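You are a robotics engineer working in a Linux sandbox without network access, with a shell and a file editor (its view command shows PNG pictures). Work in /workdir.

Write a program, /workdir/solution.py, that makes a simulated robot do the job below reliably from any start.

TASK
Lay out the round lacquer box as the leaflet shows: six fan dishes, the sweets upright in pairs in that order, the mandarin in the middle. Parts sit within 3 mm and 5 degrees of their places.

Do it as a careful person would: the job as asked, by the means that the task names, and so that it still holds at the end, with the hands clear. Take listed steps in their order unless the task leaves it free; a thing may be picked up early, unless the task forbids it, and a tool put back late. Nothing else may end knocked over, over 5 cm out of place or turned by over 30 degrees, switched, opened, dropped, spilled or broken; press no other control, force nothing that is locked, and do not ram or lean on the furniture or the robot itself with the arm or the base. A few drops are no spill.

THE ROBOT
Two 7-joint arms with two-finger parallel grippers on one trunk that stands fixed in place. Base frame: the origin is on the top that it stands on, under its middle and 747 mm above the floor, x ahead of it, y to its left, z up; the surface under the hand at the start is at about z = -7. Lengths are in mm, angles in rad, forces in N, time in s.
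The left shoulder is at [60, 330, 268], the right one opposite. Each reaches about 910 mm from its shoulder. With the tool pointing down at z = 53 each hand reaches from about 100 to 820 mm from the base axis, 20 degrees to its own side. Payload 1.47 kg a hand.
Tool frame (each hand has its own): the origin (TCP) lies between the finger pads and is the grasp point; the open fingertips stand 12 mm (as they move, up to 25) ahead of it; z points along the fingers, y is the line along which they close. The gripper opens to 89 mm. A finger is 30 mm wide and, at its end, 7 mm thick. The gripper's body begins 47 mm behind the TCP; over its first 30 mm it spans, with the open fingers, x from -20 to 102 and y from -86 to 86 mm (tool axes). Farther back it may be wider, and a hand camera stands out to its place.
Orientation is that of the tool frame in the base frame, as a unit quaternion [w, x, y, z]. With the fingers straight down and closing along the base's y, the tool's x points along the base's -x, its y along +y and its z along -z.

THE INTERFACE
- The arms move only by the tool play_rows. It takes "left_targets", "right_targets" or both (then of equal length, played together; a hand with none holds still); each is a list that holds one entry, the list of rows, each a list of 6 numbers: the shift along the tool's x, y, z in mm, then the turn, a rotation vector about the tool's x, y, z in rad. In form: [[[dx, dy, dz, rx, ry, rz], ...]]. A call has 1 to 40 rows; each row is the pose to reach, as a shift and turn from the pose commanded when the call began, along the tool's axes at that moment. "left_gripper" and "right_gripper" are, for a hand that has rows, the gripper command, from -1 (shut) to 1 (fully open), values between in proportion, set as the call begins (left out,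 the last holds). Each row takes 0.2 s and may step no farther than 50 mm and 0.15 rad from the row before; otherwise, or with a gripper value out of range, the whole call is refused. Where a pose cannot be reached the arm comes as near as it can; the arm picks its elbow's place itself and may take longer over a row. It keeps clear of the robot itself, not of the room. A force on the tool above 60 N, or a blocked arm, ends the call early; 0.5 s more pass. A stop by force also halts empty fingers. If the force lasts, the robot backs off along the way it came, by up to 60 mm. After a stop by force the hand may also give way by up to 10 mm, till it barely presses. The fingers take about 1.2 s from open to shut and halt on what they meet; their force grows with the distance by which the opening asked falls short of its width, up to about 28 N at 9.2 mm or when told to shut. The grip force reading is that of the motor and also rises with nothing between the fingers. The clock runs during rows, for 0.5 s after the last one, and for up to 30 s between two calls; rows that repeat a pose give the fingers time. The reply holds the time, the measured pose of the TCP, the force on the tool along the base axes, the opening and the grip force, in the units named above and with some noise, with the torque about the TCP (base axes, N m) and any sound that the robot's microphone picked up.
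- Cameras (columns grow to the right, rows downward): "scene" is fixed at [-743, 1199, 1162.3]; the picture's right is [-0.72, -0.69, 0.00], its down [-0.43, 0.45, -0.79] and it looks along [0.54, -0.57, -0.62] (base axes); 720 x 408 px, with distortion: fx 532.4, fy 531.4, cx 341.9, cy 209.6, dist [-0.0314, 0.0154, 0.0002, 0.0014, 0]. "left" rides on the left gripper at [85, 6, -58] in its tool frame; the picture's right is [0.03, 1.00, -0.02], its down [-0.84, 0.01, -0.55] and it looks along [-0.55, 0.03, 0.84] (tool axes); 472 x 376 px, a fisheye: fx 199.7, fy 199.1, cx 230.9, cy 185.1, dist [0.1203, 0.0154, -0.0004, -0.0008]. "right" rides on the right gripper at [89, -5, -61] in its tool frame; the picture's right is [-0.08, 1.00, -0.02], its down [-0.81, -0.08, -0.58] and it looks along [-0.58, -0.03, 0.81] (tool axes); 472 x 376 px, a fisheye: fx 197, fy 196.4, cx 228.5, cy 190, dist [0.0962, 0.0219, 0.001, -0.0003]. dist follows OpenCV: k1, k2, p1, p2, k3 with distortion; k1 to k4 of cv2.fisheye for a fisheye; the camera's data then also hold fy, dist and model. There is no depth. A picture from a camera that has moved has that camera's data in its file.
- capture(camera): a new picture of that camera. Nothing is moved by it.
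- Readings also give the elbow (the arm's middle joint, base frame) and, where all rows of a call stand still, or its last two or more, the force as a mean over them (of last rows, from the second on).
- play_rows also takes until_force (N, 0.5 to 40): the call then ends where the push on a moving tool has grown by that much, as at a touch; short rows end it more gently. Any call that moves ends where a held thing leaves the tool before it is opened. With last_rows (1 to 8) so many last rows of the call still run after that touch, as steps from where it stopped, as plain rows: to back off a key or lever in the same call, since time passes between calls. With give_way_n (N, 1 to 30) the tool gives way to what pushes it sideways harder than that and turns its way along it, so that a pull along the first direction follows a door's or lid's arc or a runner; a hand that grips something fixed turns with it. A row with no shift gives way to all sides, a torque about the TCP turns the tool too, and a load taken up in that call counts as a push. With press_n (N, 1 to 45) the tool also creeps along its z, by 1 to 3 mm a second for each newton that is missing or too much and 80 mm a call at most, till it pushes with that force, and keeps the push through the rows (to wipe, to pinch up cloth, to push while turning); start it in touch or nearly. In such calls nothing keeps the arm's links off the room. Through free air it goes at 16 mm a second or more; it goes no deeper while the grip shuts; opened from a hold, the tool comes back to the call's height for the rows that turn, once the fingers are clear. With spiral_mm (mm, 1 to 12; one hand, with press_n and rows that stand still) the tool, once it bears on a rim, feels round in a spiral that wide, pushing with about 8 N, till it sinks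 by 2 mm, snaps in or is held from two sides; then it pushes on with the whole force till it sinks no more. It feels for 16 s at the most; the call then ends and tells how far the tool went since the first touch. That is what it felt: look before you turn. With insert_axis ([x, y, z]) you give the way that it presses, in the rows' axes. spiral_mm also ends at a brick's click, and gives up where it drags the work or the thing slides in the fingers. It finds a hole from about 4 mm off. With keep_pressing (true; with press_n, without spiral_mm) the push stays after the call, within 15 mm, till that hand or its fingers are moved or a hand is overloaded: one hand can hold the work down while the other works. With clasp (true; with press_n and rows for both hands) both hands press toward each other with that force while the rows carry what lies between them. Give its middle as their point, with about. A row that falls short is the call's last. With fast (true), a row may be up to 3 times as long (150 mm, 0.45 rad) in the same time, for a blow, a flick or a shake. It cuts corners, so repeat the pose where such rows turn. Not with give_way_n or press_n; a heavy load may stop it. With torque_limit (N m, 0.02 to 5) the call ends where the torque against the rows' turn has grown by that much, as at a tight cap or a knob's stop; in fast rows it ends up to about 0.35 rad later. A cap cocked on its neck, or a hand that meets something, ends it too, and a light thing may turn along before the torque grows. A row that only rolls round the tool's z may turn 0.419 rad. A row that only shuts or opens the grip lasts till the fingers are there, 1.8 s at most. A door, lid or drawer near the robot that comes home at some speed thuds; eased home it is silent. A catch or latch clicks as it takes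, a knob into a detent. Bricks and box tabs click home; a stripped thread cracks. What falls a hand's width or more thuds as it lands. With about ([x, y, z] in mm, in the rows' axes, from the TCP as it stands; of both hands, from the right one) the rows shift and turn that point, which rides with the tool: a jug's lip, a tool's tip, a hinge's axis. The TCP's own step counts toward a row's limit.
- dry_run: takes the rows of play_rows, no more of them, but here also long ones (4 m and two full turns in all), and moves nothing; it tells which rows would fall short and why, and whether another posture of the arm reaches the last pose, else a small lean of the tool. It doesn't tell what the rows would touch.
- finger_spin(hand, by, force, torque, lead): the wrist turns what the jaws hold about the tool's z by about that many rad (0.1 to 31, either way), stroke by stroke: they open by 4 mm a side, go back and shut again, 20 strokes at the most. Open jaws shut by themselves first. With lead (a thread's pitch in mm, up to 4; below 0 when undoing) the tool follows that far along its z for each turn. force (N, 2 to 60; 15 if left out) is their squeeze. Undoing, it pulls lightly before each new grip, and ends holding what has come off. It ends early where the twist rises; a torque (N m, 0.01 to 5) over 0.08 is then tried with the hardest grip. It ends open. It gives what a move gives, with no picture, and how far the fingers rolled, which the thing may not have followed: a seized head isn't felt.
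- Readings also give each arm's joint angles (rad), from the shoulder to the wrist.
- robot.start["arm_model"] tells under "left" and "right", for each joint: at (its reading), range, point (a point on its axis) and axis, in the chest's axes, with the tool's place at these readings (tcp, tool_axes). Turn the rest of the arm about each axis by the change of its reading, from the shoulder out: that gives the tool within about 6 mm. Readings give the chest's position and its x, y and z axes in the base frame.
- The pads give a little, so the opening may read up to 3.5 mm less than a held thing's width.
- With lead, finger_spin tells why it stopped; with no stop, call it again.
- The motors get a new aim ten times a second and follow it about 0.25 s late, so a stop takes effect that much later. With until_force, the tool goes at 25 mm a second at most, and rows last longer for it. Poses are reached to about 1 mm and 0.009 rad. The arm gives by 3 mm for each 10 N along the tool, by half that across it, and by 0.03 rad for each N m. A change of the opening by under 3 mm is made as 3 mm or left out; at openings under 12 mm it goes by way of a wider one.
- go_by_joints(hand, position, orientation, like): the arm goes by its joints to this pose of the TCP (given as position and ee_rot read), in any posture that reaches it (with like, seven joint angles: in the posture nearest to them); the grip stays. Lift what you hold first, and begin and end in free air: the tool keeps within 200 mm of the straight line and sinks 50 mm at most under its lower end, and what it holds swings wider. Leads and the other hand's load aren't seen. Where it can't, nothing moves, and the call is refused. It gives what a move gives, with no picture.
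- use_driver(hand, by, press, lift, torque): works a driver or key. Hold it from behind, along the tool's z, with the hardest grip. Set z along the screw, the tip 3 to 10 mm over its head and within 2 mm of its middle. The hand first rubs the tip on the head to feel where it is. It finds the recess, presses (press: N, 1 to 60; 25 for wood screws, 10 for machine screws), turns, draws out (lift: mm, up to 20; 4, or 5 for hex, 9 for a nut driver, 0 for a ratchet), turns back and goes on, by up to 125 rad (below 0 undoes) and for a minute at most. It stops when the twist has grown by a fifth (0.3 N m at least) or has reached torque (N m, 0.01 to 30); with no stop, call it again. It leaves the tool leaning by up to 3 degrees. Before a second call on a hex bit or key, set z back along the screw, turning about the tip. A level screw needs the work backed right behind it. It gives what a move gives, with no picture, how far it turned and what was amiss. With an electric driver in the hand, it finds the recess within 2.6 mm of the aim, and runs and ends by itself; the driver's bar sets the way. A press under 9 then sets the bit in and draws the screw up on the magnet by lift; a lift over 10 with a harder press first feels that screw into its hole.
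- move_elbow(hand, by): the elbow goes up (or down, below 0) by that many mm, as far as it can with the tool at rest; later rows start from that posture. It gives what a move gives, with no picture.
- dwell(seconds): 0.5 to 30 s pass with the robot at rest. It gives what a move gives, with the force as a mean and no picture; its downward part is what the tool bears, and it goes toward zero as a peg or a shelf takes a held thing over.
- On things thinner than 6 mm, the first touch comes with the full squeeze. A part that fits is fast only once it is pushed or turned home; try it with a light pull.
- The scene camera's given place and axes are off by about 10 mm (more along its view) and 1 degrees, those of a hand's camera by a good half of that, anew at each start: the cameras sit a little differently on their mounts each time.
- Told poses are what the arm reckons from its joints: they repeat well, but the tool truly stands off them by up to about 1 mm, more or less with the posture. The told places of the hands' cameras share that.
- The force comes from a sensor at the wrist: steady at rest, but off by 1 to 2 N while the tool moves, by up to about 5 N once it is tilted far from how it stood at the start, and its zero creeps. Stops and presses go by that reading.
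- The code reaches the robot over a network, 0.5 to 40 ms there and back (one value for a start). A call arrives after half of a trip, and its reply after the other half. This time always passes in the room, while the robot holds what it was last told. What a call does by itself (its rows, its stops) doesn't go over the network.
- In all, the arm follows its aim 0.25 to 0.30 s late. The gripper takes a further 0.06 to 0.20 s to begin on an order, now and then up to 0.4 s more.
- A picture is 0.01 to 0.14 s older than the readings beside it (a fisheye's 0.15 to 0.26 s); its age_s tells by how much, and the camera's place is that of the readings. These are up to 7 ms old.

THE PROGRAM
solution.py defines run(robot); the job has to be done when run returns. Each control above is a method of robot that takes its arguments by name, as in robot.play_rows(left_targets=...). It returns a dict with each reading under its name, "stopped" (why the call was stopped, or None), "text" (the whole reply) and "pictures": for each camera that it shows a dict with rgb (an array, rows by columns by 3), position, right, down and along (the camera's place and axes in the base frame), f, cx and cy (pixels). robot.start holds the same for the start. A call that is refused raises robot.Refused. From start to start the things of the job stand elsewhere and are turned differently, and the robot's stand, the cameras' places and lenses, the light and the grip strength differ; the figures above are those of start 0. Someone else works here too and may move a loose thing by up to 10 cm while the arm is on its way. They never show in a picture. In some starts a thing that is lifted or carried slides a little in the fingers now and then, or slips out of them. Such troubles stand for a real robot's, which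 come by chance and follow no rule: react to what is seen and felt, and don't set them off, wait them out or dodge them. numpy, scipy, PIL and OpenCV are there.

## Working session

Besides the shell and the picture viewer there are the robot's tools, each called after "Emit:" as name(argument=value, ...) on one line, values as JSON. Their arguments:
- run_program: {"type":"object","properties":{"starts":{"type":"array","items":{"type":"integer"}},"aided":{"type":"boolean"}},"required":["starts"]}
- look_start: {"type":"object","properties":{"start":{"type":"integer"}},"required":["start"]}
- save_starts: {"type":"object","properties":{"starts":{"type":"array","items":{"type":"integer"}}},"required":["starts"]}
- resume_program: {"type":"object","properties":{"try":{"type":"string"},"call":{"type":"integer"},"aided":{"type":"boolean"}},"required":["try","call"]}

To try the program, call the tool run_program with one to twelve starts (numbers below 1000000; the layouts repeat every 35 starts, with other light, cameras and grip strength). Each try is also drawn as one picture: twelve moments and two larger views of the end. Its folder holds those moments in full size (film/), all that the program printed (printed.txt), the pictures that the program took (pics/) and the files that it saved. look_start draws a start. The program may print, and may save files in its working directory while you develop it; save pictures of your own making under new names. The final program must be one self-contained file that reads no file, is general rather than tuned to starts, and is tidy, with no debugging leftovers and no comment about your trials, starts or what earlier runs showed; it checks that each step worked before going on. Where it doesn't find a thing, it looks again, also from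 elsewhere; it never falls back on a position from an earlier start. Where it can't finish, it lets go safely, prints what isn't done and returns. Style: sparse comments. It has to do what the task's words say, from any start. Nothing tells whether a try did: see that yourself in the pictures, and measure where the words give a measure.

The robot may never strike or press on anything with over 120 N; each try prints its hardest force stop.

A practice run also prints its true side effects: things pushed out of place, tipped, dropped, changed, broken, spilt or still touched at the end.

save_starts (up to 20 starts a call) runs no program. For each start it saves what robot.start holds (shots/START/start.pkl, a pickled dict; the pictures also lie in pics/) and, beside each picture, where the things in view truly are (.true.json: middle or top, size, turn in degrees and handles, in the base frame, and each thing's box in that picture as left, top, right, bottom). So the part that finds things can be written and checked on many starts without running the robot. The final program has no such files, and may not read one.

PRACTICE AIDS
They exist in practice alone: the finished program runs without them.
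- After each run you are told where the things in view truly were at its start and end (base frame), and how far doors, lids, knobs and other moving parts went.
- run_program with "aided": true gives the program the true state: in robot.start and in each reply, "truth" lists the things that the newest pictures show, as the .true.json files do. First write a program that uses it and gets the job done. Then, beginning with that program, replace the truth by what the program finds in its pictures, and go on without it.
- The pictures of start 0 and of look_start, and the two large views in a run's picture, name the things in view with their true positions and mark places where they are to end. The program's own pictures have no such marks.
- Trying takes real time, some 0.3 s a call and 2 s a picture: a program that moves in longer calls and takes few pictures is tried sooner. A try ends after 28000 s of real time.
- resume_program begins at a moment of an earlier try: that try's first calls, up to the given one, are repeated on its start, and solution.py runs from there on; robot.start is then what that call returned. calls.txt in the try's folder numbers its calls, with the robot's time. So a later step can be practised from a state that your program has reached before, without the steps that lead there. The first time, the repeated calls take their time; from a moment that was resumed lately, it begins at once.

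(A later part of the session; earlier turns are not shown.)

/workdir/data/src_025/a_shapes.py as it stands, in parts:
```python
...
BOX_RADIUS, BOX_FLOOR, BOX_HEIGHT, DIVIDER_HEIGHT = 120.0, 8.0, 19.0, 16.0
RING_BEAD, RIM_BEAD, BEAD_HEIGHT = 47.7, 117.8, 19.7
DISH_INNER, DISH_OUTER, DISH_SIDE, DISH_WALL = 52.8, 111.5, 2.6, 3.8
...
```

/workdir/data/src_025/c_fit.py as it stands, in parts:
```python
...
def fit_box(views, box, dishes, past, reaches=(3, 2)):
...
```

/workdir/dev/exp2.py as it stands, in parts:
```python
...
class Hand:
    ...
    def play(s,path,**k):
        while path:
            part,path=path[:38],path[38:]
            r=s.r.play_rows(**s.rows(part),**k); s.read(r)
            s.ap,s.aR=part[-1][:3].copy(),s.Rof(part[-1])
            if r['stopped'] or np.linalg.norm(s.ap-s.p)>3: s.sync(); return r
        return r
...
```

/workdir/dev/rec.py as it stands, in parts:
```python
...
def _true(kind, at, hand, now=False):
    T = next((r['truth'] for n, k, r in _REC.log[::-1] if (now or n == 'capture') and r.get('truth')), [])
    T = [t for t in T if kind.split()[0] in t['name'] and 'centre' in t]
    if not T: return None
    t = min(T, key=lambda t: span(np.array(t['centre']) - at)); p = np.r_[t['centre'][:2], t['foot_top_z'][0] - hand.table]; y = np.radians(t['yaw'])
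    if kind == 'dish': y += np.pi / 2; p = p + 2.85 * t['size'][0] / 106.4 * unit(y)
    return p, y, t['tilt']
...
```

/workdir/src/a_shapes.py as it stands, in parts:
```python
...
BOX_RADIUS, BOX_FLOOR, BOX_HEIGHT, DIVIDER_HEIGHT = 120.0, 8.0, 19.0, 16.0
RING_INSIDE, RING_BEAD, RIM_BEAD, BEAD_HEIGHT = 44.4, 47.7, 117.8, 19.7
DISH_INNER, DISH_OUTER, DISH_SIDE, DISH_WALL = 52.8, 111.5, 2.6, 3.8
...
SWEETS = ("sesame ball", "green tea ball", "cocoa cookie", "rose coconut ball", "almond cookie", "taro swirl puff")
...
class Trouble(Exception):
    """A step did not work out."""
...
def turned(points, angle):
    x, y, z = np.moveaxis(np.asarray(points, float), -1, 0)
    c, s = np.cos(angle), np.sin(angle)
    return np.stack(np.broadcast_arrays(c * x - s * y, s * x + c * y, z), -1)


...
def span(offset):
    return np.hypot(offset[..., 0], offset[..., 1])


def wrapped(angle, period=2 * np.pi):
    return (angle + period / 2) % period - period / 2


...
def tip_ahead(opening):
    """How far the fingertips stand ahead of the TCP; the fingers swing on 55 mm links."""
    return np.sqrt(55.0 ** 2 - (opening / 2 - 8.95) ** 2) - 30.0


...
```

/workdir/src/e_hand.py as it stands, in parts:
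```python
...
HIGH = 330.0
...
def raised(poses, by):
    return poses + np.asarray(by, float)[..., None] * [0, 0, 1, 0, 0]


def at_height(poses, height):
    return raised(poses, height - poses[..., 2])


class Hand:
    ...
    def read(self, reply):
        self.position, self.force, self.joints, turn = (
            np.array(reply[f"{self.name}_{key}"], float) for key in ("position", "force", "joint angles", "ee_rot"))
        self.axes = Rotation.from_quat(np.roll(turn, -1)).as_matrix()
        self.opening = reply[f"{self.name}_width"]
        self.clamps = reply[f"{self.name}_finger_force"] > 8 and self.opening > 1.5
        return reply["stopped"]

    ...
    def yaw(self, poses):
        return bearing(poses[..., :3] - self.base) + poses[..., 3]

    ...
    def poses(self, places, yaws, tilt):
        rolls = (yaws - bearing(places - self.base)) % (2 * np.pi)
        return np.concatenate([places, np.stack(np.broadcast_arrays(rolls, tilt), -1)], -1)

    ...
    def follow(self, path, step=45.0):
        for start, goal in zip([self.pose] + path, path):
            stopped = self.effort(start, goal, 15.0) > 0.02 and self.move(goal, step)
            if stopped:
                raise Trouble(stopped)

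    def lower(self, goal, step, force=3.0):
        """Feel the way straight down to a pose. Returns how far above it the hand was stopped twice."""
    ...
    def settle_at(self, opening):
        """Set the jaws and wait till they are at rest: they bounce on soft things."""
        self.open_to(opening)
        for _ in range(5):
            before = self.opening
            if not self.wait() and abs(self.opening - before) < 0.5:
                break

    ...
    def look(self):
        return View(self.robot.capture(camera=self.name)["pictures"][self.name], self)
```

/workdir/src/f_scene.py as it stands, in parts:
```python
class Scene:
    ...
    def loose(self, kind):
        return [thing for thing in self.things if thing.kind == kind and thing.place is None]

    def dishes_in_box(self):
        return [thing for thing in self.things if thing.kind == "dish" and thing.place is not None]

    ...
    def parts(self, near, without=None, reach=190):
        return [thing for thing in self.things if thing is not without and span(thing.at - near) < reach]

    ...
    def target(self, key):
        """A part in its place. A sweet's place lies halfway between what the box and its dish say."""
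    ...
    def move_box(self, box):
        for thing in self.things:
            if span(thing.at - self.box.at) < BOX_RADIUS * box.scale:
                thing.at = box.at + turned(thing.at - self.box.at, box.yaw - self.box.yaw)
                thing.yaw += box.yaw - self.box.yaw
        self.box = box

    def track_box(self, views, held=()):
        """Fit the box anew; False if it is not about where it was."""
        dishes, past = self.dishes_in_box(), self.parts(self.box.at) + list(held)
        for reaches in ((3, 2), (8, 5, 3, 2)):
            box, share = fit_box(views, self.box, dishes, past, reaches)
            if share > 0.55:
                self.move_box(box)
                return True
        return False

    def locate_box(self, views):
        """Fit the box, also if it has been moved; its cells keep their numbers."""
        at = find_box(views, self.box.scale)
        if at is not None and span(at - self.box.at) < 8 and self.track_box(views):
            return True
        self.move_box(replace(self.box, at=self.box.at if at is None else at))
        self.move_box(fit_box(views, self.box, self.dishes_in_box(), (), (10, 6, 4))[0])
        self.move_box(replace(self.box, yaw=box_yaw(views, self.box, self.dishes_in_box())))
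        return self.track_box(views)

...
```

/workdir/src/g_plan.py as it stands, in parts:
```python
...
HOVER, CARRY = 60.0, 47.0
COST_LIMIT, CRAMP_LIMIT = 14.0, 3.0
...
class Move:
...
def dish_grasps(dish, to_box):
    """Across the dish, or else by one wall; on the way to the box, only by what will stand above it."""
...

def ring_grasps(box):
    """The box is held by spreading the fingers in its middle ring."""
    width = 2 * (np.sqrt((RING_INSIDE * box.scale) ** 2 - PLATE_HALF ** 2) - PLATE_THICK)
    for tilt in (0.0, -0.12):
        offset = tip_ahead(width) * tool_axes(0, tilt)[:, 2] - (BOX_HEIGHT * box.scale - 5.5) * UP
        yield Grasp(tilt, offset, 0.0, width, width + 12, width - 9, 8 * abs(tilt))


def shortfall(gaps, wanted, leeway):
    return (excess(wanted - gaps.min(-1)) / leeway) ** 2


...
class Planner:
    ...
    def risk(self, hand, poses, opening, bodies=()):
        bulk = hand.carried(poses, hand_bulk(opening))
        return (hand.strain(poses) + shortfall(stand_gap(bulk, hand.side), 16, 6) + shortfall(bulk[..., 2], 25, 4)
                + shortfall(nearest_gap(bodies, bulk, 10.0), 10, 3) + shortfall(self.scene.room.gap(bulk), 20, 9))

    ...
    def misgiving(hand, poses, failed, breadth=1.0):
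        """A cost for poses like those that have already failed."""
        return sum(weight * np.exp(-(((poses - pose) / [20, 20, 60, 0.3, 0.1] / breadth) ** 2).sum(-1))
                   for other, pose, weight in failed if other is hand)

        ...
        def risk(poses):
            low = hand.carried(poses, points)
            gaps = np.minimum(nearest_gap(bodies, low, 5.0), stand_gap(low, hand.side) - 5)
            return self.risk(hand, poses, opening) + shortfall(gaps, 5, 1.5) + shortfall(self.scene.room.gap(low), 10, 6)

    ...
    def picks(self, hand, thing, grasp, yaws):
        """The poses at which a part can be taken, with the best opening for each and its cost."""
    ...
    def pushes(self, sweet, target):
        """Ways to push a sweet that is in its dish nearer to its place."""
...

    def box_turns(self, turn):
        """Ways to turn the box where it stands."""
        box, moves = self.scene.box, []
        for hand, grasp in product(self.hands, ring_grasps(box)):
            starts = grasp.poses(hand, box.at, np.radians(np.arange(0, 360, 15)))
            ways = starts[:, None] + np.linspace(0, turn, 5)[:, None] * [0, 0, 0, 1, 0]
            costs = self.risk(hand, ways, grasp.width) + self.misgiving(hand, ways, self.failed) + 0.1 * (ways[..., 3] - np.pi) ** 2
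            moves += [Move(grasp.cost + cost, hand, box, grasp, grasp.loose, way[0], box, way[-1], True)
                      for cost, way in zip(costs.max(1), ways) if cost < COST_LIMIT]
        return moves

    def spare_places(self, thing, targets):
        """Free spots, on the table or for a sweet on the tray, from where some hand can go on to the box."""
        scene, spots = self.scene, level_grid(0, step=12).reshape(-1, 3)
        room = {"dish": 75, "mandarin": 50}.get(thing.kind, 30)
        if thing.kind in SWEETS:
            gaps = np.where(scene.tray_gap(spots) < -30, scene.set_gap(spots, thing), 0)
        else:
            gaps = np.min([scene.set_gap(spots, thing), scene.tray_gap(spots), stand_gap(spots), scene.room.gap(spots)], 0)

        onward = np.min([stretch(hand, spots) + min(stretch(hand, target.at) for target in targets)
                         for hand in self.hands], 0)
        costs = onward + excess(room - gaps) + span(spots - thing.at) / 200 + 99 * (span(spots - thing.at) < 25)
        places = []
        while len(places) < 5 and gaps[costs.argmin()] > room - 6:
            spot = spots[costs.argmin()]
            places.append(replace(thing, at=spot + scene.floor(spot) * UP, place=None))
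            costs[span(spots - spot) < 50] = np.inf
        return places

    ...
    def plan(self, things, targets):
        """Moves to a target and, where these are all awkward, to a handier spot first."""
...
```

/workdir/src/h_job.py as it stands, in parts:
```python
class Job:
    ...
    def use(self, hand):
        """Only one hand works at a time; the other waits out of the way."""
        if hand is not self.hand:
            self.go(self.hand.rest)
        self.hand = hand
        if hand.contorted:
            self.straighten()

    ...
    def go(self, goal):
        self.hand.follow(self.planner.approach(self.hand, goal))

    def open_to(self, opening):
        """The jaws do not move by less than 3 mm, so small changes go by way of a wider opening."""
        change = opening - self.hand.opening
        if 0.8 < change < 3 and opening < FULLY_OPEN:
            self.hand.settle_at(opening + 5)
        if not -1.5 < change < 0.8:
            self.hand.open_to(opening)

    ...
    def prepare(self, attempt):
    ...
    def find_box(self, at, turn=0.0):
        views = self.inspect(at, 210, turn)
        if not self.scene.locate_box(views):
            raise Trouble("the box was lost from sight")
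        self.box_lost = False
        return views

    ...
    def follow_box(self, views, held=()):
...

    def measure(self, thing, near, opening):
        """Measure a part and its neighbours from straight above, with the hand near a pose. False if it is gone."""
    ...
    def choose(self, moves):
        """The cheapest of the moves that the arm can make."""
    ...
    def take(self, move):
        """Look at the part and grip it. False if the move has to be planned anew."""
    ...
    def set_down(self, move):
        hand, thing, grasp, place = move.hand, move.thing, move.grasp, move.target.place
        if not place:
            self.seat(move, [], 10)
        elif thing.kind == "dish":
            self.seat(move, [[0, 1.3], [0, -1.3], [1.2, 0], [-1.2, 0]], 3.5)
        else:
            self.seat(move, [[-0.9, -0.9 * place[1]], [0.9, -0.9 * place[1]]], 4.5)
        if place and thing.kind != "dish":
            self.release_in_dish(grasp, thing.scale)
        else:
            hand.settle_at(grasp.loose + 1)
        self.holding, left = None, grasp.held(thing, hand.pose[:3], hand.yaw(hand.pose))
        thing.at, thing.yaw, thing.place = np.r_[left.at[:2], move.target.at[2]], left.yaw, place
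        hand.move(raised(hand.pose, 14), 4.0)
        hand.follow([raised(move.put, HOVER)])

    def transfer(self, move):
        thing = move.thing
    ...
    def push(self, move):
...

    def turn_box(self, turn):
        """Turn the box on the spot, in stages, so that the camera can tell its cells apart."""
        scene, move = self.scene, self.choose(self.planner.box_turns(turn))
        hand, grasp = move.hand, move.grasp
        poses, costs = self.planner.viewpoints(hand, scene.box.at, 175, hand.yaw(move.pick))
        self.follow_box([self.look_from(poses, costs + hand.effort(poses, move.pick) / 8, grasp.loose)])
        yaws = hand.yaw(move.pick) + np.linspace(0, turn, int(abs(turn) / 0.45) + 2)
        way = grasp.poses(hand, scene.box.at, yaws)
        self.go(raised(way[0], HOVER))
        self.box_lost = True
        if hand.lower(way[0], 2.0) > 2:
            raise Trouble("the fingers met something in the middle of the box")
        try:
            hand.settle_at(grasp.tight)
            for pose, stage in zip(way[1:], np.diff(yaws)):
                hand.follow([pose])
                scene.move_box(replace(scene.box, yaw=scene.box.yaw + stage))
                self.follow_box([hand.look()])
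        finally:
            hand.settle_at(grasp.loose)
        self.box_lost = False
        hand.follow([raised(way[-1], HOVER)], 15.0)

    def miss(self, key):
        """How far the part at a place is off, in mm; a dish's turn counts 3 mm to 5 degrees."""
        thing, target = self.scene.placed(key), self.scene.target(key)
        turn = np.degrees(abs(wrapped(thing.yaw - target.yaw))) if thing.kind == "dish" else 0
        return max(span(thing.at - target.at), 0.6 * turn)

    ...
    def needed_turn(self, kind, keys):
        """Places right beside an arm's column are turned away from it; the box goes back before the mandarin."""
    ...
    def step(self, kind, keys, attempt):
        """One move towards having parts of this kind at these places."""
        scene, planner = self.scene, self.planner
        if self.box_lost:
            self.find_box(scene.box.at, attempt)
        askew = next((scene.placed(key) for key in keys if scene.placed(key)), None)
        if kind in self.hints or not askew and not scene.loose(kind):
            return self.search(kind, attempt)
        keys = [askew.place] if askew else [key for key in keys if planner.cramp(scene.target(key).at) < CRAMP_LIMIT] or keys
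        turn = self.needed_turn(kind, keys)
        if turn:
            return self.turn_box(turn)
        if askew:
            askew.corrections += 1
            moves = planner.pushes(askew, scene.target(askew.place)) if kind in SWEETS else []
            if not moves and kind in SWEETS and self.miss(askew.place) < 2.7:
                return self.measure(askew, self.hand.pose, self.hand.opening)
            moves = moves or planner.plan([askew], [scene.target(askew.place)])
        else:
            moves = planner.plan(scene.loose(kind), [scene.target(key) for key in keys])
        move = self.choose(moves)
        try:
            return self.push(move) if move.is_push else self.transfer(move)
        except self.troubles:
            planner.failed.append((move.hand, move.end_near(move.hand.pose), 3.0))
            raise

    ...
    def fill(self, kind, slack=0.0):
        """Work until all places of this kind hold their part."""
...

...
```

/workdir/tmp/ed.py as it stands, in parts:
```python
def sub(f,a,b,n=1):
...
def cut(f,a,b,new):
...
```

```bash
cd /workdir && ls runs | tail -30; ls runs/030* ; cat dev/rec.py; cat nt; cat tmp/e11.py; cat tmp/pp.py; cat tmp/q5.py
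```

```text
023_start12
023_start15
023_start28
023_start30
023_start32
023_start4
023_start9
024_start0
024_start1
024_start4
024_start7
025_start1
025_start10
025_start13
025_start15
025_start24
025_start29
025_start3
025_start30
025_start33
025_start5
026_start4
027_start4
028_start4
029_start0
029_start1
029_start2
029_start3
030_start24
030_start30
runs/030_start24:
calls.txt
data.pkl
film
film.png
log.pkl
notes.txt
pics
printed.txt
solution.py

runs/030_start30:
calls.txt
data.pkl
film
film.png
log.pkl
notes.txt
pics
printed.txt
solution.py


# ---- development recorder (not part of the final program) ----
import pickle as _pickle, traceback as _tb, time as _time
np.set_printoptions(precision=1, suppress=True, linewidth=200)
_NOTES = []
class _Rec:
    def __init__(s, robot):
        s._r = robot; s.start = robot.start; s.Refused = robot.Refused; s.log = [('start', {}, robot.start)]; s.pics = 0; s.real = 0
    def __getattr__(s, name):
        f = getattr(s._r, name)
        def call(**k):
            t = _time.time()
            try: r = f(**k)
            except s._r.Refused as e:
                s.log.append((name, k, {'refused': str(e)})); raise
            s.real += _time.time() - t
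            s.pics += len(r.get('pictures', {})); s.log.append((name, k, r)); return r
        return call
def _note(*a): _NOTES.append(f'{len(_REC.log)-1}/p{_REC.pics} ' + ' '.join(f'{x:.2f}' if isinstance(x, float) else str(x) for x in a))
def _true(kind, at, hand, now=False):
    T = next((r['truth'] for n, k, r in _REC.log[::-1] if (now or n == 'capture') and r.get('truth')), [])
    T = [t for t in T if kind.split()[0] in t['name'] and 'centre' in t]
    if not T: return None
    t = min(T, key=lambda t: span(np.array(t['centre']) - at)); p = np.r_[t['centre'][:2], t['foot_top_z'][0] - hand.table]; y = np.radians(t['yaw'])
    if kind == 'dish': y += np.pi / 2; p = p + 2.85 * t['size'][0] / 106.4 * unit(y)
    return p, y, t['tilt']
def _err(th, hand):
    kind = getattr(th, 'kind', 'lacquer'); t = _true(kind, th.at, hand)
    if t is None or kind != 'lacquer' and span(t[0] - th.at) > 25: return ''
    y = f' {np.degrees(wrapped(th.yaw - t[1], SIXTH if kind == "lacquer" else 2 * np.pi)):.1f}deg' if kind in ('dish', 'lacquer') else ''
    return f'E{th.at - t[0]}{y}' + (f' TILT{t[2]}' if t[2] else '')
def _wrap(owner, name, after):
    f = owner[name] if isinstance(owner, dict) else getattr(owner, name)
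    def g(*a, **k):
        r = f(*a, **k); after(r, *a, **k); return r
    owner.__setitem__(name, g) if isinstance(owner, dict) else setattr(owner, name, g)
_S = {}
_wrap(globals(), 'fit_outline', lambda r, *a, **k: _S.update(share=float(r[1])))
_wrap(globals(), 'fit_dish', lambda r, *a, **k: _S.update(col='', fit=r[0]))
_wrap(globals(), 'fit_round', lambda r, *a, **k: _S.update(fit=replace(r[0])))
_wrap(globals(), 'colour_misfit', lambda r, *a, **k: _S.update(col=float(r)))
_wrap(globals(), 'fit_mount', lambda r, v, *a, **k: _note('mount', v[0].hand.name, r[0][:3], np.degrees(r[0][3:]), _err(r[1], v[0].hand), f's{r[1].scale:.4f}', float(r[2]), 'table', float(v[0].hand.table)))
_wrap(Scene, 'track', lambda r, s, v, t: _note(' track', t.kind[:5], bool(r), _S['share'], _S['col'], _S['con'], _err(t, v[0].hand)))
_wrap(Scene, 'track_box', lambda r, s, v, *a: _note(' box', bool(r), _S['share'], _err(s.box, v[0].hand)))
_wrap(Scene, 'detect', lambda r, s, v, kind, *a: _note('detect', kind, a, 'unseen', ''.join(k[0] for k in s.unseen(PLACES)), [f'{t.kind[0]}{t.belief:.2f}{_err(t, v[0].hand) or t.at}' for t in s.things if t.place is None and (t.kind == kind or kind in SWEETS and t.kind in SWEETS)]))
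def _inh(r, s, m):
    h = m.hand; yaw = h.yaw(h.pose); x = m.grasp.held(m.thing, h.position - h.table * UP, yaw); tr = _true(m.thing.kind, x.at, h, True)
    _note(' held', tr and span(tr[0] - x.at) < 20 and (turned(tr[0] - x.at, -yaw), tr[2]))
_wrap(Job, 'carry', _inh)
_wrap(Hand, 'lower', lambda r, h, *a: _note(' lower', float(r), h.force, _REC.log[-1][2]['stopped'] and _REC.log[-1][2]['stopped'][:30]))
_wrap(Hand, 'move', lambda r, h, *a, **k: r and not k and _note(' STOP', r, h.force))
_wrap(Hand, 'out_of_reach', lambda r, h, p: r is not None and _note(' dry', r, _REC.log[-1][2]['text'][:150]))
_wrap(Hand, 'settle_at', lambda r, h, o: _note(' grip', float(o), h.opening, _REC.log[-1][2][h.name + '_finger_force']))
_wrap(Hand, 'straighten', lambda r, h: _note(' straighten', h.joints))
_wrap(Job, 'choose', lambda m, *a: _note('PUSH' if m.is_push else 'PLAN', getattr(m.thing, 'kind', 'BOX')[:5], m.hand.name, float(m.cost), m.pick, getattr(m.target, 'place', ''), m.put, m.grasp.offset, float(m.opening)))
def _rel(s, t, at=None): g = s.scene.target(t.place); return turned((t.at if at is None else at) - g.at, -g.yaw)[:2]
_wrap(Job, 'measure', lambda r, s, t, *a: t.place is not None and _note(' MISS', t.kind[:5], t.place, bool(r), _rel(s, t), _err(t, s.hand)))
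_wrap(globals(), 'contrast', lambda r, *a, **k: _S.update(con=float(r)))
_D = dict(hand=[], track=[], box=[], detect=[], views=[])
def _d(t): return None if t is None else dict(vars(t), cls=type(t).__name__, at=t.at.copy())
def _before(owner, n, fn):
    f = getattr(owner, n)
    def g(*a, **k):
        e = fn(*a, **k); r = f(*a, **k); e and e(r); return r
    setattr(owner, n, g)
def _tr(s, V, t, *a):
    _S.update(col='', con='')
    e = dict(v=[v.k for v in V], was=_d(t), past=[_d(b) for b in s.bodies(t.at, t, 130)], true=_true(t.kind, t.at, V[0].hand), white=s.white, box=_d(s.box), id=id(t)); _D['track'].append(e)
    return lambda r: e.update(now=_d(t), ok=r)
def _bx(s, V, held=()):
    e = dict(v=[v.k for v in V], was=_d(s.box), things=[_d(b) for b in s.parts(s.box.at)], held=[_d(h) for h in held], true=_true('lacquer', s.box.at, V[0].hand)); _D['box'].append(e)
    return lambda r: e.update(now=_d(s.box), ok=r)
_before(Scene, 'track', _tr); _before(Scene, 'track_box', _bx)
_before(Scene, 'detect', lambda s, V, kind, around, reach: _D['detect'].append(dict(v=[v.k for v in V], kind=kind, around=around, reach=reach, box=_d(s.box), things=[_d(t) for t in s.things], white=s.white, past=[_d(s.tray)])))
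def _lk(r, h): r.k = len(_D['views']); _D['views'].append(dict(i=len(_REC.log) - 1, hand=h.name, opening=r.opening))
_wrap(Hand, 'look', _lk)
_JOB = []
_wrap(Job, '__init__', lambda r, s, robot: _JOB.insert(0, s))
def _score():
    J = _JOB[0]; S = J.scene; b = _true('lacquer', S.box.at, J.hand); out = []
    B = b and Box(b[0], S.box.yaw + wrapped(b[1] - S.box.yaw, SIXTH), S.box.scale)
    for kind, keys in PLACES.items():
        out.append(kind[0])
        for key in keys:
            t = B and _true(kind, B.place(key).at, J.hand); e = t and span(t[0] - B.place(key).at)
            out.append((f'{J.miss(key):.1f}' if S.placed(key) else '-') + (f'/{e:.1f}' + (f'T{t[2]}' if t[2] else '') if t and e < 25 else ''))
    return ' '.join(out)
_print = print
def print(*a):
    _note('PRINT', *a); _S['n'] = _S.get('n', 0) + 1
    if _S['n'] < 7 or not a[0].startswith('Trying'): _print(a[0].replace('Trying again: ', '')[-700:])
_run = run
def run(robot):
    global _REC
    _REC = rec = _Rec(robot); t = _time.time(); _NOTES.clear(); _S.clear(); [v.clear() for v in _D.values()]
    try: _run(rec)
    except Exception:
        print(_tb.format_exc()[-900:])
    finally:
        try: _print(_score())
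        except Exception: _print(_tb.format_exc()[-300:])
        _print(f'calls {len(rec.log)} pics {rec.pics} real {_time.time() - t:.0f} s, robot {rec.real:.0f} s')
        if type(robot).__name__ != 'Replay':
            for n, k, r in rec.log[1:]:
                for p in r.get('pictures', {}).values(): p['rgb'] = None
            _D['hands'] = {h.name: {k: getattr(h, k) for k in ('name', 'mount', 'mount_error', 'table', 'wood', 'base', 'side')} for h in _JOB[0].hands}
            _pickle.dump(_D, open('data.pkl', 'wb'))
            _pickle.dump(rec.log, open('log.pkl', 'wb')); open('notes.txt', 'w').write('\n'.join(_NOTES) + '\n')
#!/bin/bash
# nt RUN FROM TO : notes between two calls, shortened
awk -F/ -v a=${2:-0} -v b=${3:-99999} '$1+0>=a && $1+0<=b && $1+0>0' runs/$1/notes.txt | sed -E 's/stopped in row ([0-9]+) \((left|right) hand\):?/stop\1/; s/ +/ /g; s/\[ /[/g; s/ \]/]/g' | cut -c1-${W:-170}
def _lay(self):
    for hand in self.hands: hand.follow([at_height(hand.pose, HIGH), hand.rest])
    self.prepare(0)
    for t in (2.0, -1.0, -1.0): self.succeeds(self.turn_box, t)
Job.lay_out = _lay
def _score(): return ''
_p2 = print
def print(*a): a[0].startswith('Not done') or _p2(*a)
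import sys,glob,numpy as np,cv2
from PIL import Image
ims=[]
for a in sys.argv[1:]:
    if not a.isdigit(): run=a; continue
    f=[x for x in sorted(glob.glob(f'/workdir/runs/{run}/pics/*.png'),key=lambda f:int(f.split('/')[-1].split('_')[0])) if not x.split('/')[-1].startswith('000')][int(a)-1]; im=np.array(Image.open(f).convert('RGB')); cv2.putText(im,f'{run} p{a}',(3,14),0,0.5,(255,255,0),1); ims.append(im)
c=min(3,len(ims))
while len(ims)%c: ims.append(ims[0]*0)
Image.fromarray(np.vstack([np.hstack(ims[i:i+c]) for i in range(0,len(ims),c)])).save('/workdir/tmp/b.png')
exec(open('/workdir/dev/off.py').read())
L=load(sys.argv[1])
for i in range(int(sys.argv[2]),int(sys.argv[3])):
    n,k,r=L[i]; h='right' if 'right_targets' in k or k.get('hand')=='right' or k.get('camera')=='right' else 'left'
    if 'refused' in r: print(i,n,r); continue
    t=r['text']; t=t[:t.index('clock')] if 'clock' in t else t
    print(i,n,h[0],len(k.get(h+'_targets',[[]])[0]),*[r.get(h+'_'+x) for x in('position','force','joint angles')],t[:230].replace('\n',' '))
```

View /workdir/start0/pics/000_scene.png

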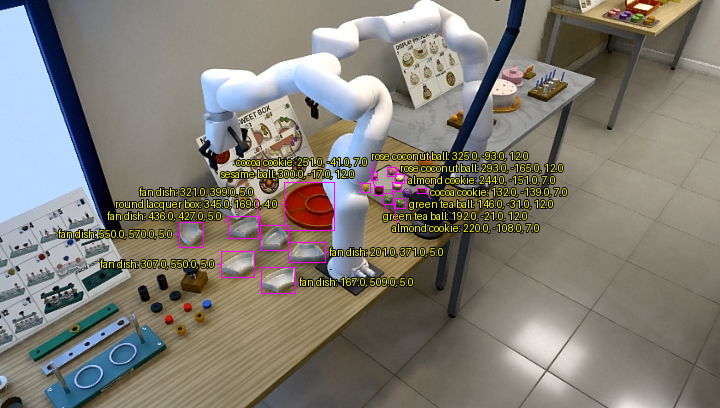

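```bash
cd /workdir && W=200 ./nt 030_start24 | tail -60; cat runs/030_start24/printed.txt | tail -30 | cut -c1-400
```

```text
39/p14 mount right [-0.5 -2.4 -2.4] [-0.2 0. -0.1] E[0.1 -0.4 -1.] -0.1deg s0.9693 0.95 table -5.00
39/p14 mount right [-0.4 -3.1 -2.1] [-0.3 0. -0.1] E[0.1 -0.3 -1.8] -0.1deg s0.9710 0.94 table -5.00
46/p14 lower 0.19 [0. 0.3 0.1] None
48/p14 lower 7.59 [-0.1 0.3 0.7] stop4
49/p14 mount right [-0.6 -1.9 -2.6] [-0.2 0.1 -0.2] E[0.2 -0.4 -0.2] -0.0deg s0.9667 0.95 table -5.16
51/p14 dry [261.2 -268.4 195. 2.8 0.2] left hand would fall short: row 12 (row 12: the arm would meet the other arm; short by 7.0 mm and 0.0 rad; no clear posture reaches the last pose from
57/p15 dry [244.2 -198.8 153.3 2.1 0.2] left hand would fall short: row 4, 5, 6, 7, 8, 9, 10 (row 4: the arm would meet the other arm; short by 3.0 mm and 0.087 rad; another posture of the a
74/p20 mount left [-4.7 -6.5 -6.7] [-0.6 0.2 -0.2] E[-0.2 -0.7 0.2] -0.0deg s0.9691 0.98 table -5.00
74/p20 mount left [-4.6 -6.7 -6.5] [-0.7 0.2 -0.2] E[-0.2 -0.7 -0.] -0.0deg s0.9692 0.98 table -5.00
79/p20 lower 0.17 [-0.1 -0.1 0.2] None
81/p20 lower 5.97 [-0.2 0.1 1.] stop5 
82/p20 mount left [-4.6 -6.7 -6.5] [-0.7 0.2 -0.2] E[-0.2 -0.7 -0.] -0.0deg s0.9692 0.98 table -5.05
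82/p20 detect dish (array([260.8, -348.7, 0.]), 650) unseen ssggccrraattm ['d1.25E[0.1 -0.6 -0.2] -0.2deg', 'd1.24E[-0.3 -0.8 -0.2] -0.0deg', 'd1.23E[0.4 -1.1 -0.2] -0.2deg', 'd1.20E[0. -1. -0.2] -0.0
82/p20 detect mandarin (array([260.8, -348.7, 0.]), 650) unseen ssggccrraatt ['m1.00[307.2 -827.3 -0.]']
92/p22 detect sesame ball (array([211.3, -638. , 0.]), 170) unseen g ['c1.00E[-0.1 -0.2 -0.1]', 'c1.00E[0.2 0.1 -0.1]', 's0.92E[0. -0.3 -0.1]', 't1.00[181. -704.4 4.1]', 's0.98E[0.1 0.1 -0.1]', 't1.00
93/p22 PUSH BOX right 1.33 [262. -350.7 32.2 2.2 -0.1] <bound method Box.place of Box(at=array([260.8, -348.7, 0.]), yaw=np.float64(-1.4139029113379493), scale=np.float64(0.9692154348929001))> [262. -
97/p23 box True 0.99 E[0.2 -0.5 -0.6] -0.0deg
101/p23 lower 0.86 [-0.2 0.5 -0.1] None
103/p23 grip 78.27 79.20 0.00
105/p24 box True 0.64 E[0.2 -0.5 -0.7] 19.9deg
107/p25 box True 0.62 E[0. -0.5 -0.6] -19.6deg
109/p26 box True 0.71 E[0.7 -0.3 -0.4] 3.1deg
111/p27 box True 0.63 E[0.8 -0. -0.6] 23.9deg
113/p28 box True 0.59 E[0.6 -0.3 -0.5] -13.2deg
115/p28 grip 57.27 57.60 0.10
117/p28 PUSH BOX right 1.00 [267.6 -344.2 31.8 3.7 -0.1] <bound method Box.place of Box(at=array([265.6, -345.3, -0.4]), yaw=np.float64(0.5553383015718292), scale=np.float64(0.9692154348929001))> [267
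120/p29 box True 0.70 E[0.7 -0. -0.8] -13.2deg
124/p29 lower -0.11 [-0.2 0.3 0.2] None
126/p29 grip 78.27 78.80 0.10
128/p30 box True 0.59 E[0.1 -0.2 -0.8] 25.5deg
130/p31 box True 0.60 E[0.2 -0.5 -0.6] 7.4deg
132/p32 box True 0.56 E[0. -0.6 -0.5] -10.7deg
134/p32 grip 57.27 56.90 0.00
136/p32 PUSH BOX right 1.00 [273. -345.4 31.9 3.7 -0.1] <bound method Box.place of Box(at=array([271. , -346.6, -0.3]), yaw=np.float64(-0.5183570304845682), scale=np.float64(0.9692154348929001))> [273
141/p33 box True 0.70 E[0.3 -0.3 -0.6] -10.7deg
145/p33 lower -0.17 [-0.3 0.2 0.2] None
147/p33 grip 78.27 78.10 0.00
149/p34 box True 0.60 E[-0.1 -0.4 -0.4] -27.3deg
151/p35 box True 0.59 E[0.6 -0.6 -0.4] 14.6deg
153/p36 box True 0.68 E[0.1 -0.5 -0.5] -1.0deg
155/p36 grip 57.27 57.60 0.10

calls 159 pics 36 real 179 s, robot 169 s
```

```bash
cd /workdir && python tmp/pp.py 030_start24 23 24 26 28 30 34 && python tmp/q5.py 030_start24 99 117
```

```text
99 play_rows r 12 [262.3, -350.0, 86.9] [-0.1, 0.5, 0.0] [-0.365, -0.728, 0.237, 3.058, 0.321, 0.901, 0.641] 
100 play_rows r 19 [262.6, -349.9, 57.2] [0.1, 0.2, -0.1] [-0.351, -0.588, 0.251, 3.091, 0.354, 0.73, 0.623] 
101 play_rows r 19 [262.1, -350.3, 27.4] [-0.2, 0.5, -0.1] [-0.33, -0.408, 0.253, 3.107, 0.396, 0.534, 0.593] 
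102 play_rows r 2 [262.1, -350.1, 26.5] [-0.7, 0.5, -1.8] [-0.332, -0.4, 0.255, 3.103, 0.394, 0.534, 0.595] 
103 play_rows r 2 [262.1, -350.2, 26.5] [-0.4, 0.7, -1.4] [-0.332, -0.4, 0.253, 3.103, 0.394, 0.534, 0.595] 
104 play_rows r 7 [262.9, -349.7, 26.8] [-1.2, 0.7, 0.2] [-0.298, -0.37, 0.225, 3.077, 0.276, 0.553, 0.316] 
105 capture r 0 None None None taken
106 play_rows r 7 [263.4, -348.4, 26.9] [-0.7, -0.9, 1.0] [-0.25, -0.36, 0.201, 3.068, 0.168, 0.557, 0.035] 
107 capture r 0 None None None taken
108 play_rows r 7 [264.1, -347.9, 26.4] [0.1, 0.2, 2.3] [-0.197, -0.361, 0.171, 3.075, 0.068, 0.541, -0.255] 
109 capture r 0 None None None taken
110 play_rows r 7 [263.5, -346.9, 26.7] [1.4, -0.2, 0.9] [-0.143, -0.379, 0.14, 3.093, -0.033, 0.525, -0.538] 
111 capture r 0 None None None taken
112 play_rows r 7 [262.6, -346.5, 26.6] [0.5, -0.7, 3.2] [-0.089, -0.41, 0.089, 3.126, -0.131, 0.492, -0.843] 
113 capture r 0 None None None taken
114 play_rows r 2 [262.6, -346.5, 26.7] [0.2, -1.1, 1.8] [-0.087, -0.403, 0.089, 3.119, -0.131, 0.503, -0.846] 
115 play_rows r 2 [262.6, -346.5, 26.7] [0.3, -1.1, 1.8] [-0.087, -0.403, 0.089, 3.119, -0.131, 0.501, -0.845] 
116 play_rows r 7 [262.1, -346.7, 86.2] [-0.1, 0.2, -0.3] [-0.056, -0.721, 0.082, 3.072, -0.056, 0.864, -0.913] 
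```

View /workdir/tmp/b.png

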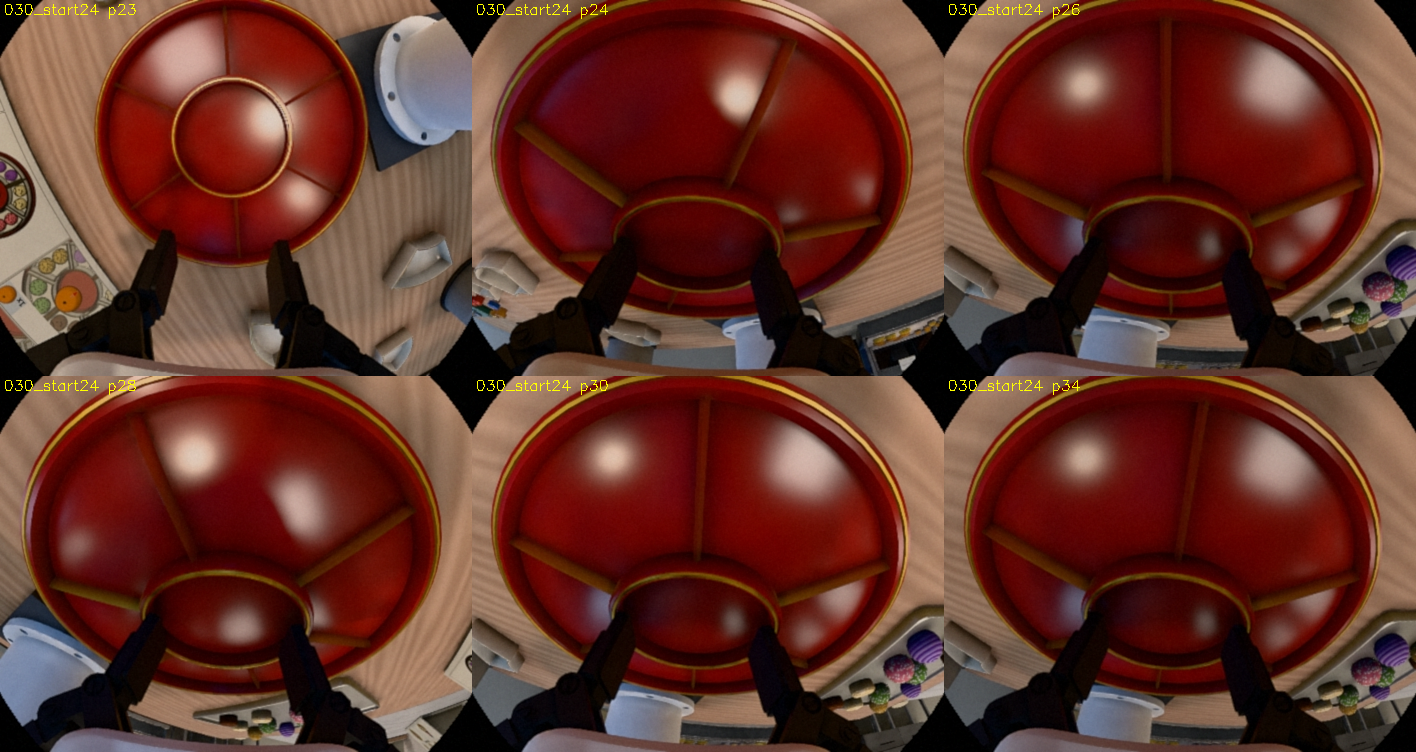

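```bash
cd /workdir && cat > tmp/e12.py <<'E'
def _lay(self):
    for hand in self.hands: hand.follow([at_height(hand.pose, HIGH), hand.rest])
    self.prepare(0)
    S = self.scene; hand = self.hands[0]; self.use(hand); s = S.box.scale
    def ty():
        t = _true('lacquer', S.box.at, hand); return t[0], round(np.degrees(t[1]), 1), t[2]
    for tip in (1.0, 3.5):
        self.find_box(S.box.at); self.use(hand)
        tilt = -0.04 if span(S.box.at - hand.base) < 215 else 0.0
        pose = np.r_[S.box.at[:2], BOX_FLOOR * s + tip + tip_ahead(52), 2.5, tilt]
        self.go(raised(pose, 60)); self.open_to(52)
        hand.lower(pose, 2.0)
        out = []
        for o in (56, 60, 64, 68, 72, 76, 80, 88.7):
            hand.settle_at(o); out.append(f'{o}:{hand.opening}/{_REC.log[-1][2][hand.name + "_finger_force"]}/{hand.force[2]}')
        hand.look(); _p2(f'tip {tip} s {s:.3f} ' + ' '.join(out) + f' {ty()}')
        hand.follow([pose + [0, 0, 0, 0.4, 0]]); hand.look(); _p2(f' turned {ty()} {hand.opening} {_REC.log[-2][2][hand.name + "_torque"]}')
        hand.follow([pose]); hand.look(); _p2(f' back {ty()}')
        hand.settle_at(54); hand.follow([raised(pose, 60)], 15.0)
Job.lay_out = _lay
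def _score(): return ''
_p2 = print
def print(*a): a[0].startswith('Not done') or _p2(*a)
E
./mk tmp/e12.py
```

```text
1947 solution.py
```

Emit:
run_program(starts=[24,3], aided=true)

```text
start 24: the program ran to its end; ended at 269 s after 168 calls; force stops 0; side effects: none; picture: runs/031_start24/film.png
truly, at the start (base frame, mm): round lacquer box middle [261.0, -348.0, 4.0], turned -81.0 degrees; fan dish middle [105.0, -130.0, 5.0], turned -13.0 degrees; fan dish middle [158.0, 57.0, 5.0], turned 74.0 degrees; fan dish middle [307.0, -113.0, 5.0], turned -95.0 degrees; fan dish middle [317.0, 22.0, 5.0], turned -122.0 degrees; fan dish middle [595.0, -85.0, 5.0], turned 106.0 degrees; fan dish middle [456.0, -8.0, 5.0], turned 84.0 degrees; sesame ball middle [112.0, -708.0, 12.0], turned -154.0 degrees; sesame ball middle [290.0, -634.0, 12.0], turned 127.0 degrees; green tea ball middle [239.0, -614.0, 12.0], turned 82.0 degrees; green tea ball middle [171.0, -632.0, 12.0], turned 148.0 degrees; cocoa cookie middle [266.0, -685.0, 7.0], turned 45.0 degrees; cocoa cookie middle [121.0, -588.0, 7.0], turned 154.0 degrees; rose coconut ball middle [307.0, -693.0, 12.0], turned 32.0 degrees; rose coconut ball middle [245.0, -572.0, 12.0], turned 171.0 degrees; almond cookie middle [112.0, -642.0, 7.0], turned -160.0 degrees
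truly, at the end (base frame, mm): round lacquer box middle [233.0, -374.0, 4.0], turned -87.0 degrees; fan dish middle [105.0, -130.0, 5.0], turned -13.0 degrees; fan dish middle [158.0, 57.0, 5.0], turned 74.0 degrees; fan dish middle [307.0, -113.0, 5.0], turned -95.0 degrees; fan dish middle [317.0, 22.0, 5.0], turned -122.0 degrees; fan dish middle [595.0, -85.0, 5.0], turned 106.0 degrees; fan dish middle [456.0, -8.0, 5.0], turned 84.0 degrees; sesame ball middle [112.0, -708.0, 12.0], turned -154.0 degrees; sesame ball middle [290.0, -634.0, 12.0], turned 127.0 degrees; green tea ball middle [239.0, -614.0, 12.0], turned 82.0 degrees; green tea ball middle [171.0, -632.0, 12.0], turned 148.0 degrees; cocoa cookie middle [266.0, -685.0, 7.0], turned 45.0 degrees; cocoa cookie middle [121.0, -588.0, 7.0], turned 154.0 degrees; rose coconut ball middle [307.0, -693.0, 12.0], turned 32.0 degrees; rose coconut ball middle [245.0, -572.0, 12.0], turned 171.0 degrees; almond cookie middle [112.0, -642.0, 7.0], turned -160.0 degrees
tip 1.0 s 0.970 56:56.2/0.1/-0.2 60:59.8/0.0/0.2 64:62.6/0.0/-1.9 68:67.7/0.0/0.5 72:71.6/0.0/-2.1 76:76.3/0.1/-2.3 80:80.6/0.1/3.4 88.7:88.9/0.1/-0.1 (array([ 260. , -349. ,   -0.3]), np.float64(-81.0), 0)
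 turned (array([ 260. , -349. ,   -0.3]), np.float64(-81.0), 0) 88.9 [-0.03, -0.03, -0.01]
 back (array([ 260. , -349. ,   -0.3]), np.float64(-81.0), 0)
tip 3.5 s 0.970 56:56.2/0.1/0.1 60:60.1/0.1/0.2 64:64.1/0.0/0.0 68:68.0/0.0/0.0 72:71.6/0.0/2.3 76:76.0/0.0/3.4 80:80.3/0.3/3.1 88.7:88.9/0.1/0.1 (array([ 246. , -367. ,   -0.3]), np.float64(-80.0), 0)
 turned (array([ 246. , -367. ,   -0.3]), np.float64(-80.0), 0) 88.9 [-0.05, -0.04, 0.01]
 back (array([ 246. , -367. ,   -0.3]), np.float64(-80.0), 0)

calls 169 pics 32 real 176 s, robot 167 s

start 3: the program ran to its end; ended at 259 s after 159 calls; force stops 0; side effects: none; picture: runs/031_start3/film.png
truly, at the start (base frame, mm): round lacquer box middle [293.0, -293.0, 8.0], turned -96.0 degrees; fan dish middle [219.0, -77.0, 10.0], turned 107.0 degrees; fan dish middle [185.0, 82.0, 10.0], turned 154.0 degrees; fan dish middle [65.0, -151.0, 10.0], turned 116.0 degrees; fan dish middle [314.0, 95.0, 10.0], turned -86.0 degrees; fan dish middle [347.0, -44.0, 10.0], turned -104.0 degrees; fan dish middle [499.0, 119.0, 10.0], turned -92.0 degrees; sesame ball middle [322.0, -540.0, 16.0], turned -81.0 degrees; sesame ball middle [274.0, -633.0, 16.0], turned 7.0 degrees; green tea ball middle [416.0, -478.0, 16.0], turned -2.0 degrees; green tea ball middle [385.0, -550.0, 16.0], turned 6.0 degrees; cocoa cookie middle [254.0, -548.0, 11.0], turned -70.0 degrees; cocoa cookie middle [388.0, -623.0, 11.0], turned 103.0 degrees; rose coconut ball middle [204.0, -563.0, 16.0], turned -144.0 degrees; rose coconut ball middle [287.0, -472.0, 16.0], turned 151.0 degrees; almond cookie middle [206.0, -608.0, 11.0], turned -37.0 degrees
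truly, at the end (base frame, mm): round lacquer box middle [281.0, -313.0, 8.0], turned -98.0 degrees; fan dish middle [219.0, -77.0, 10.0], turned 107.0 degrees; fan dish middle [185.0, 82.0, 10.0], turned 154.0 degrees; fan dish middle [65.0, -151.0, 10.0], turned 116.0 degrees; fan dish middle [314.0, 95.0, 10.0], turned -86.0 degrees; fan dish middle [347.0, -44.0, 10.0], turned -104.0 degrees; fan dish middle [499.0, 119.0, 10.0], turned -92.0 degrees; sesame ball middle [322.0, -540.0, 16.0], turned -81.0 degrees; sesame ball middle [274.0, -633.0, 16.0], turned 7.0 degrees; green tea ball middle [416.0, -478.0, 16.0], turned -2.0 degrees; green tea ball middle [385.0, -550.0, 16.0], turned 6.0 degrees; cocoa cookie middle [254.0, -548.0, 11.0], turned -70.0 degrees; cocoa cookie middle [388.0, -623.0, 11.0], turned 103.0 degrees; rose coconut ball middle [204.0, -563.0, 16.0], turned -144.0 degrees; rose coconut ball middle [287.0, -472.0, 16.0], turned 151.0 degrees; almond cookie middle [206.0, -608.0, 11.0], turned -37.0 degrees
tip 1.0 s 1.015 56:56.0/0.0/-0.2 60:60.0/0.0/-0.2 64:64.0/0.0/0.0 68:68.0/0.1/-0.3 72:72.0/0.1/-0.4 76:75.2/0.1/-2.0 80:79.2/0.1/-2.5 88.7:88.8/0.3/0.9 (array([ 292. , -293. ,    0.2]), np.float64(-97.0), 0)
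 turned (array([ 292. , -293. ,    0.2]), np.float64(-97.0), 0) 88.8 [0.01, -0.08, 0.01]
 back (array([ 292. , -293. ,    0.2]), np.float64(-97.0), 0)
tip 3.5 s 1.015 56:56.0/0.0/-0.5 60:60.0/0.0/-0.4 64:64.0/0.1/-0.4 68:68.0/0.0/-0.3 72:71.5/0.1/-0.4 76:76.8/0.0/2.1 80:80.8/0.0/1.9 88.7:88.8/0.0/-0.3 (array([ 281. , -313. ,    0.2]), np.float64(-98.0), 0)
 turned (array([ 281. , -313. ,    0.2]), np.float64(-98.0), 0) 88.8 [0.05, -0.06, 0.01]
 back (array([ 281. , -313. ,    0.2]), np.float64(-98.0), 0)

calls 160 pics 32 real 169 s, robot 160 s
```

```bash
cd /workdir && cat tmp/ed.py && cat > tmp/ed2.py <<'E'
exec(open('/workdir/tmp/ed.py').read())
sub('a', 'RING_INSIDE, RING_BEAD, RIM_BEAD, BEAD_HEIGHT = 44.4, 47.7, 117.8, 19.7', 'RING_BEAD, RIM_BEAD, BEAD_HEIGHT = 47.7, 117.8, 19.7')
cut('g', 'def ring_grasps(box):', 'def shortfall(', '')
cut('g', '    def box_turns(self, turn):', '    def spare_places(', '''    def arc(self, hand, dish, grasp, turn):
        """The poses by which a dish takes the box round with it."""
        box, turns = self.scene.box, np.linspace(0, turn, int(abs(turn) / 0.3) + 2)
        way = grasp.poses(hand, box.at + turned(dish.at - box.at, turns), dish.yaw + turns - grasp.turn)
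        way[:, 3] = np.unwrap(way[:, 3])
        return way

    def box_turns(self, turn):
        """Ways to turn the box where it stands, with a dish for a handle, by preference an empty one."""
        scene, moves = self.scene, []
        for hand, dish in product(self.hands, scene.dishes_in_box()):
            for grasp in (grasp for grasp in dish_grasps(dish, True) if grasp.width > 20):
                way = self.arc(hand, dish, grasp, turn)
                _, (opening,), (cost,) = self.picks(hand, dish, grasp, np.array([dish.yaw - grasp.turn]))
                cost += (self.risk(hand, way, opening) + self.misgiving(hand, way, self.failed))[1:].max()
                cost += grasp.cost + len(scene.parts(dish.at, dish, 35))
                moves.append(Move(cost, hand, dish, grasp, opening, way[0], replace(dish, yaw=dish.yaw + turn), way[-1], True))
        return [move for move in moves if move.cost < COST_LIMIT]

''')
sub('f', '''        dishes, past = self.dishes_in_box(), self.parts(self.box.at) + list(held)
''', '''        dishes = [dish for dish in self.dishes_in_box() if dish.place not in [thing.place for thing in held]]
        past = self.parts(self.box.at) + list(held)
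''')
cut('f', '        at = find_box(views, self.box.scale)\n        if at is not None and span', '        self.move_box(replace(self.box, yaw=box_yaw', '''        at = find_box(views, self.box.scale)
        if at is None or span(at - self.box.at) > 8 or not self.track_box(views):
            self.move_box(replace(self.box, at=self.box.at if at is None else at))
            self.move_box(fit_box(views, self.box, self.dishes_in_box(), (), (10, 6, 4))[0])
''')
cut('h', '    def turn_box(self, turn):', '    def miss(self, key):', '''    def turn_box(self, move):
        """Turn the box on the spot by one of its dishes, and ease that dish back to the middle of its play."""
        scene, hand, dish, turn = self.scene, move.hand, move.thing, move.target.yaw - move.thing.yaw
        if not self.take(move):
            return
        grasp, self.holding, self.box_lost = self.holding.grasp, None, True
        try:
            for pose in self.planner.arc(hand, dish, grasp, turn)[1:]:
                stopped = hand.move(pose, 15.0)
                scene.move_box(replace(scene.box, yaw=scene.box.yaw + wrapped(hand.yaw(hand.pose) + grasp.turn - dish.yaw)))
                if stopped or not hand.clamps:
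                    raise Trouble("the box does not turn with its dish")
            self.follow_box([hand.look()], [dish])
            hand.move(at_height(grasp.poses(hand, dish.at, dish.yaw - grasp.turn), hand.pose[2]), 2.0)
        finally:
            hand.settle_at(grasp.loose + 1)
        self.withdraw()

''')
sub('h', '''        hand.move(raised(hand.pose, 14), 4.0)
        hand.follow([raised(move.put, HOVER)])

''', '''        self.withdraw()

    def withdraw(self):
        hand, pose = self.hand, self.hand.pose
        hand.move(raised(pose, 14), 4.0)
        hand.follow([raised(pose, HOVER)])

''')
cut('h', '        turn = self.needed_turn(kind, keys)', '        except self.troubles:\n            planner.failed.append', '''        turn = self.needed_turn(kind, keys)
        turns = turn and (planner.box_turns(turn) or planner.box_turns(turn / 2))
        if turns:
            moves = turns
        elif askew:
            askew.corrections += 1
            moves = planner.pushes(askew, scene.target(askew.place)) if kind in SWEETS else []
            if not moves and kind in SWEETS and self.miss(askew.place) < 2.7:
                return self.measure(askew, self.hand.pose, self.hand.opening)
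            moves = moves or planner.plan([askew], [scene.target(askew.place)])
        else:
            moves = planner.plan(scene.loose(kind), [scene.target(key) for key in keys])
        move = self.choose(list(moves))
        try:
            return self.turn_box(move) if turns else self.push(move) if move.is_push else self.transfer(move)
''')
E
python tmp/ed2.py && sed -n '/def locate_box/,/def track(/p' src/f_scene.py && cat > tmp/e11.py <<'E'
def _lay(self):
    for hand in self.hands: hand.follow([at_height(hand.pose, HIGH), hand.rest])
    self.prepare(0)
    self.fill('dish')
    self.fill(SWEETS[0])
Job.lay_out = _lay
_p2 = print
def print(*a): a[0].startswith('Not done') or _p2(*a)
E
sed -i "s/_wrap(Job, 'choose', lambda m, \*a: _note('PUSH' if m.is_push/_wrap(Job, 'choose', lambda m, *a: _note(f'TURN {m.target.yaw - m.thing.yaw:.2f}' if m.is_push and m.thing.kind == 'dish' else 'PUSH' if m.is_push/" dev/rec.py && ./mk
```

```text
def sub(f,a,b,n=1):
    f='/workdir/src/'+[x for x in __import__('os').listdir('/workdir/src') if x.startswith(f+'_')][0] if len(f)==1 else f
    s=open(f).read(); assert a in s,(f,a); open(f,'w').write(s.replace(a,b) if n==0 else s.replace(a,b,n))
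def cut(f,a,b,new):
    f='/workdir/src/'+[x for x in __import__('os').listdir('/workdir/src') if x.startswith(f+'_')][0] if len(f)==1 else f
    s=open(f).read(); i=s.index(a); j=s.index(b,i+1) if b else len(s); open(f,'w').write(s[:i]+new+s[j:])
    def locate_box(self, views):
        """Fit the box, also if it has been moved; its cells keep their numbers."""
        at = find_box(views, self.box.scale)
        if at is None or span(at - self.box.at) > 8 or not self.track_box(views):
            self.move_box(replace(self.box, at=self.box.at if at is None else at))
            self.move_box(fit_box(views, self.box, self.dishes_in_box(), (), (10, 6, 4))[0])
        self.move_box(replace(self.box, yaw=box_yaw(views, self.box, self.dishes_in_box())))
        return self.track_box(views)

    def track(self, views, thing):
1924 solution.py
```

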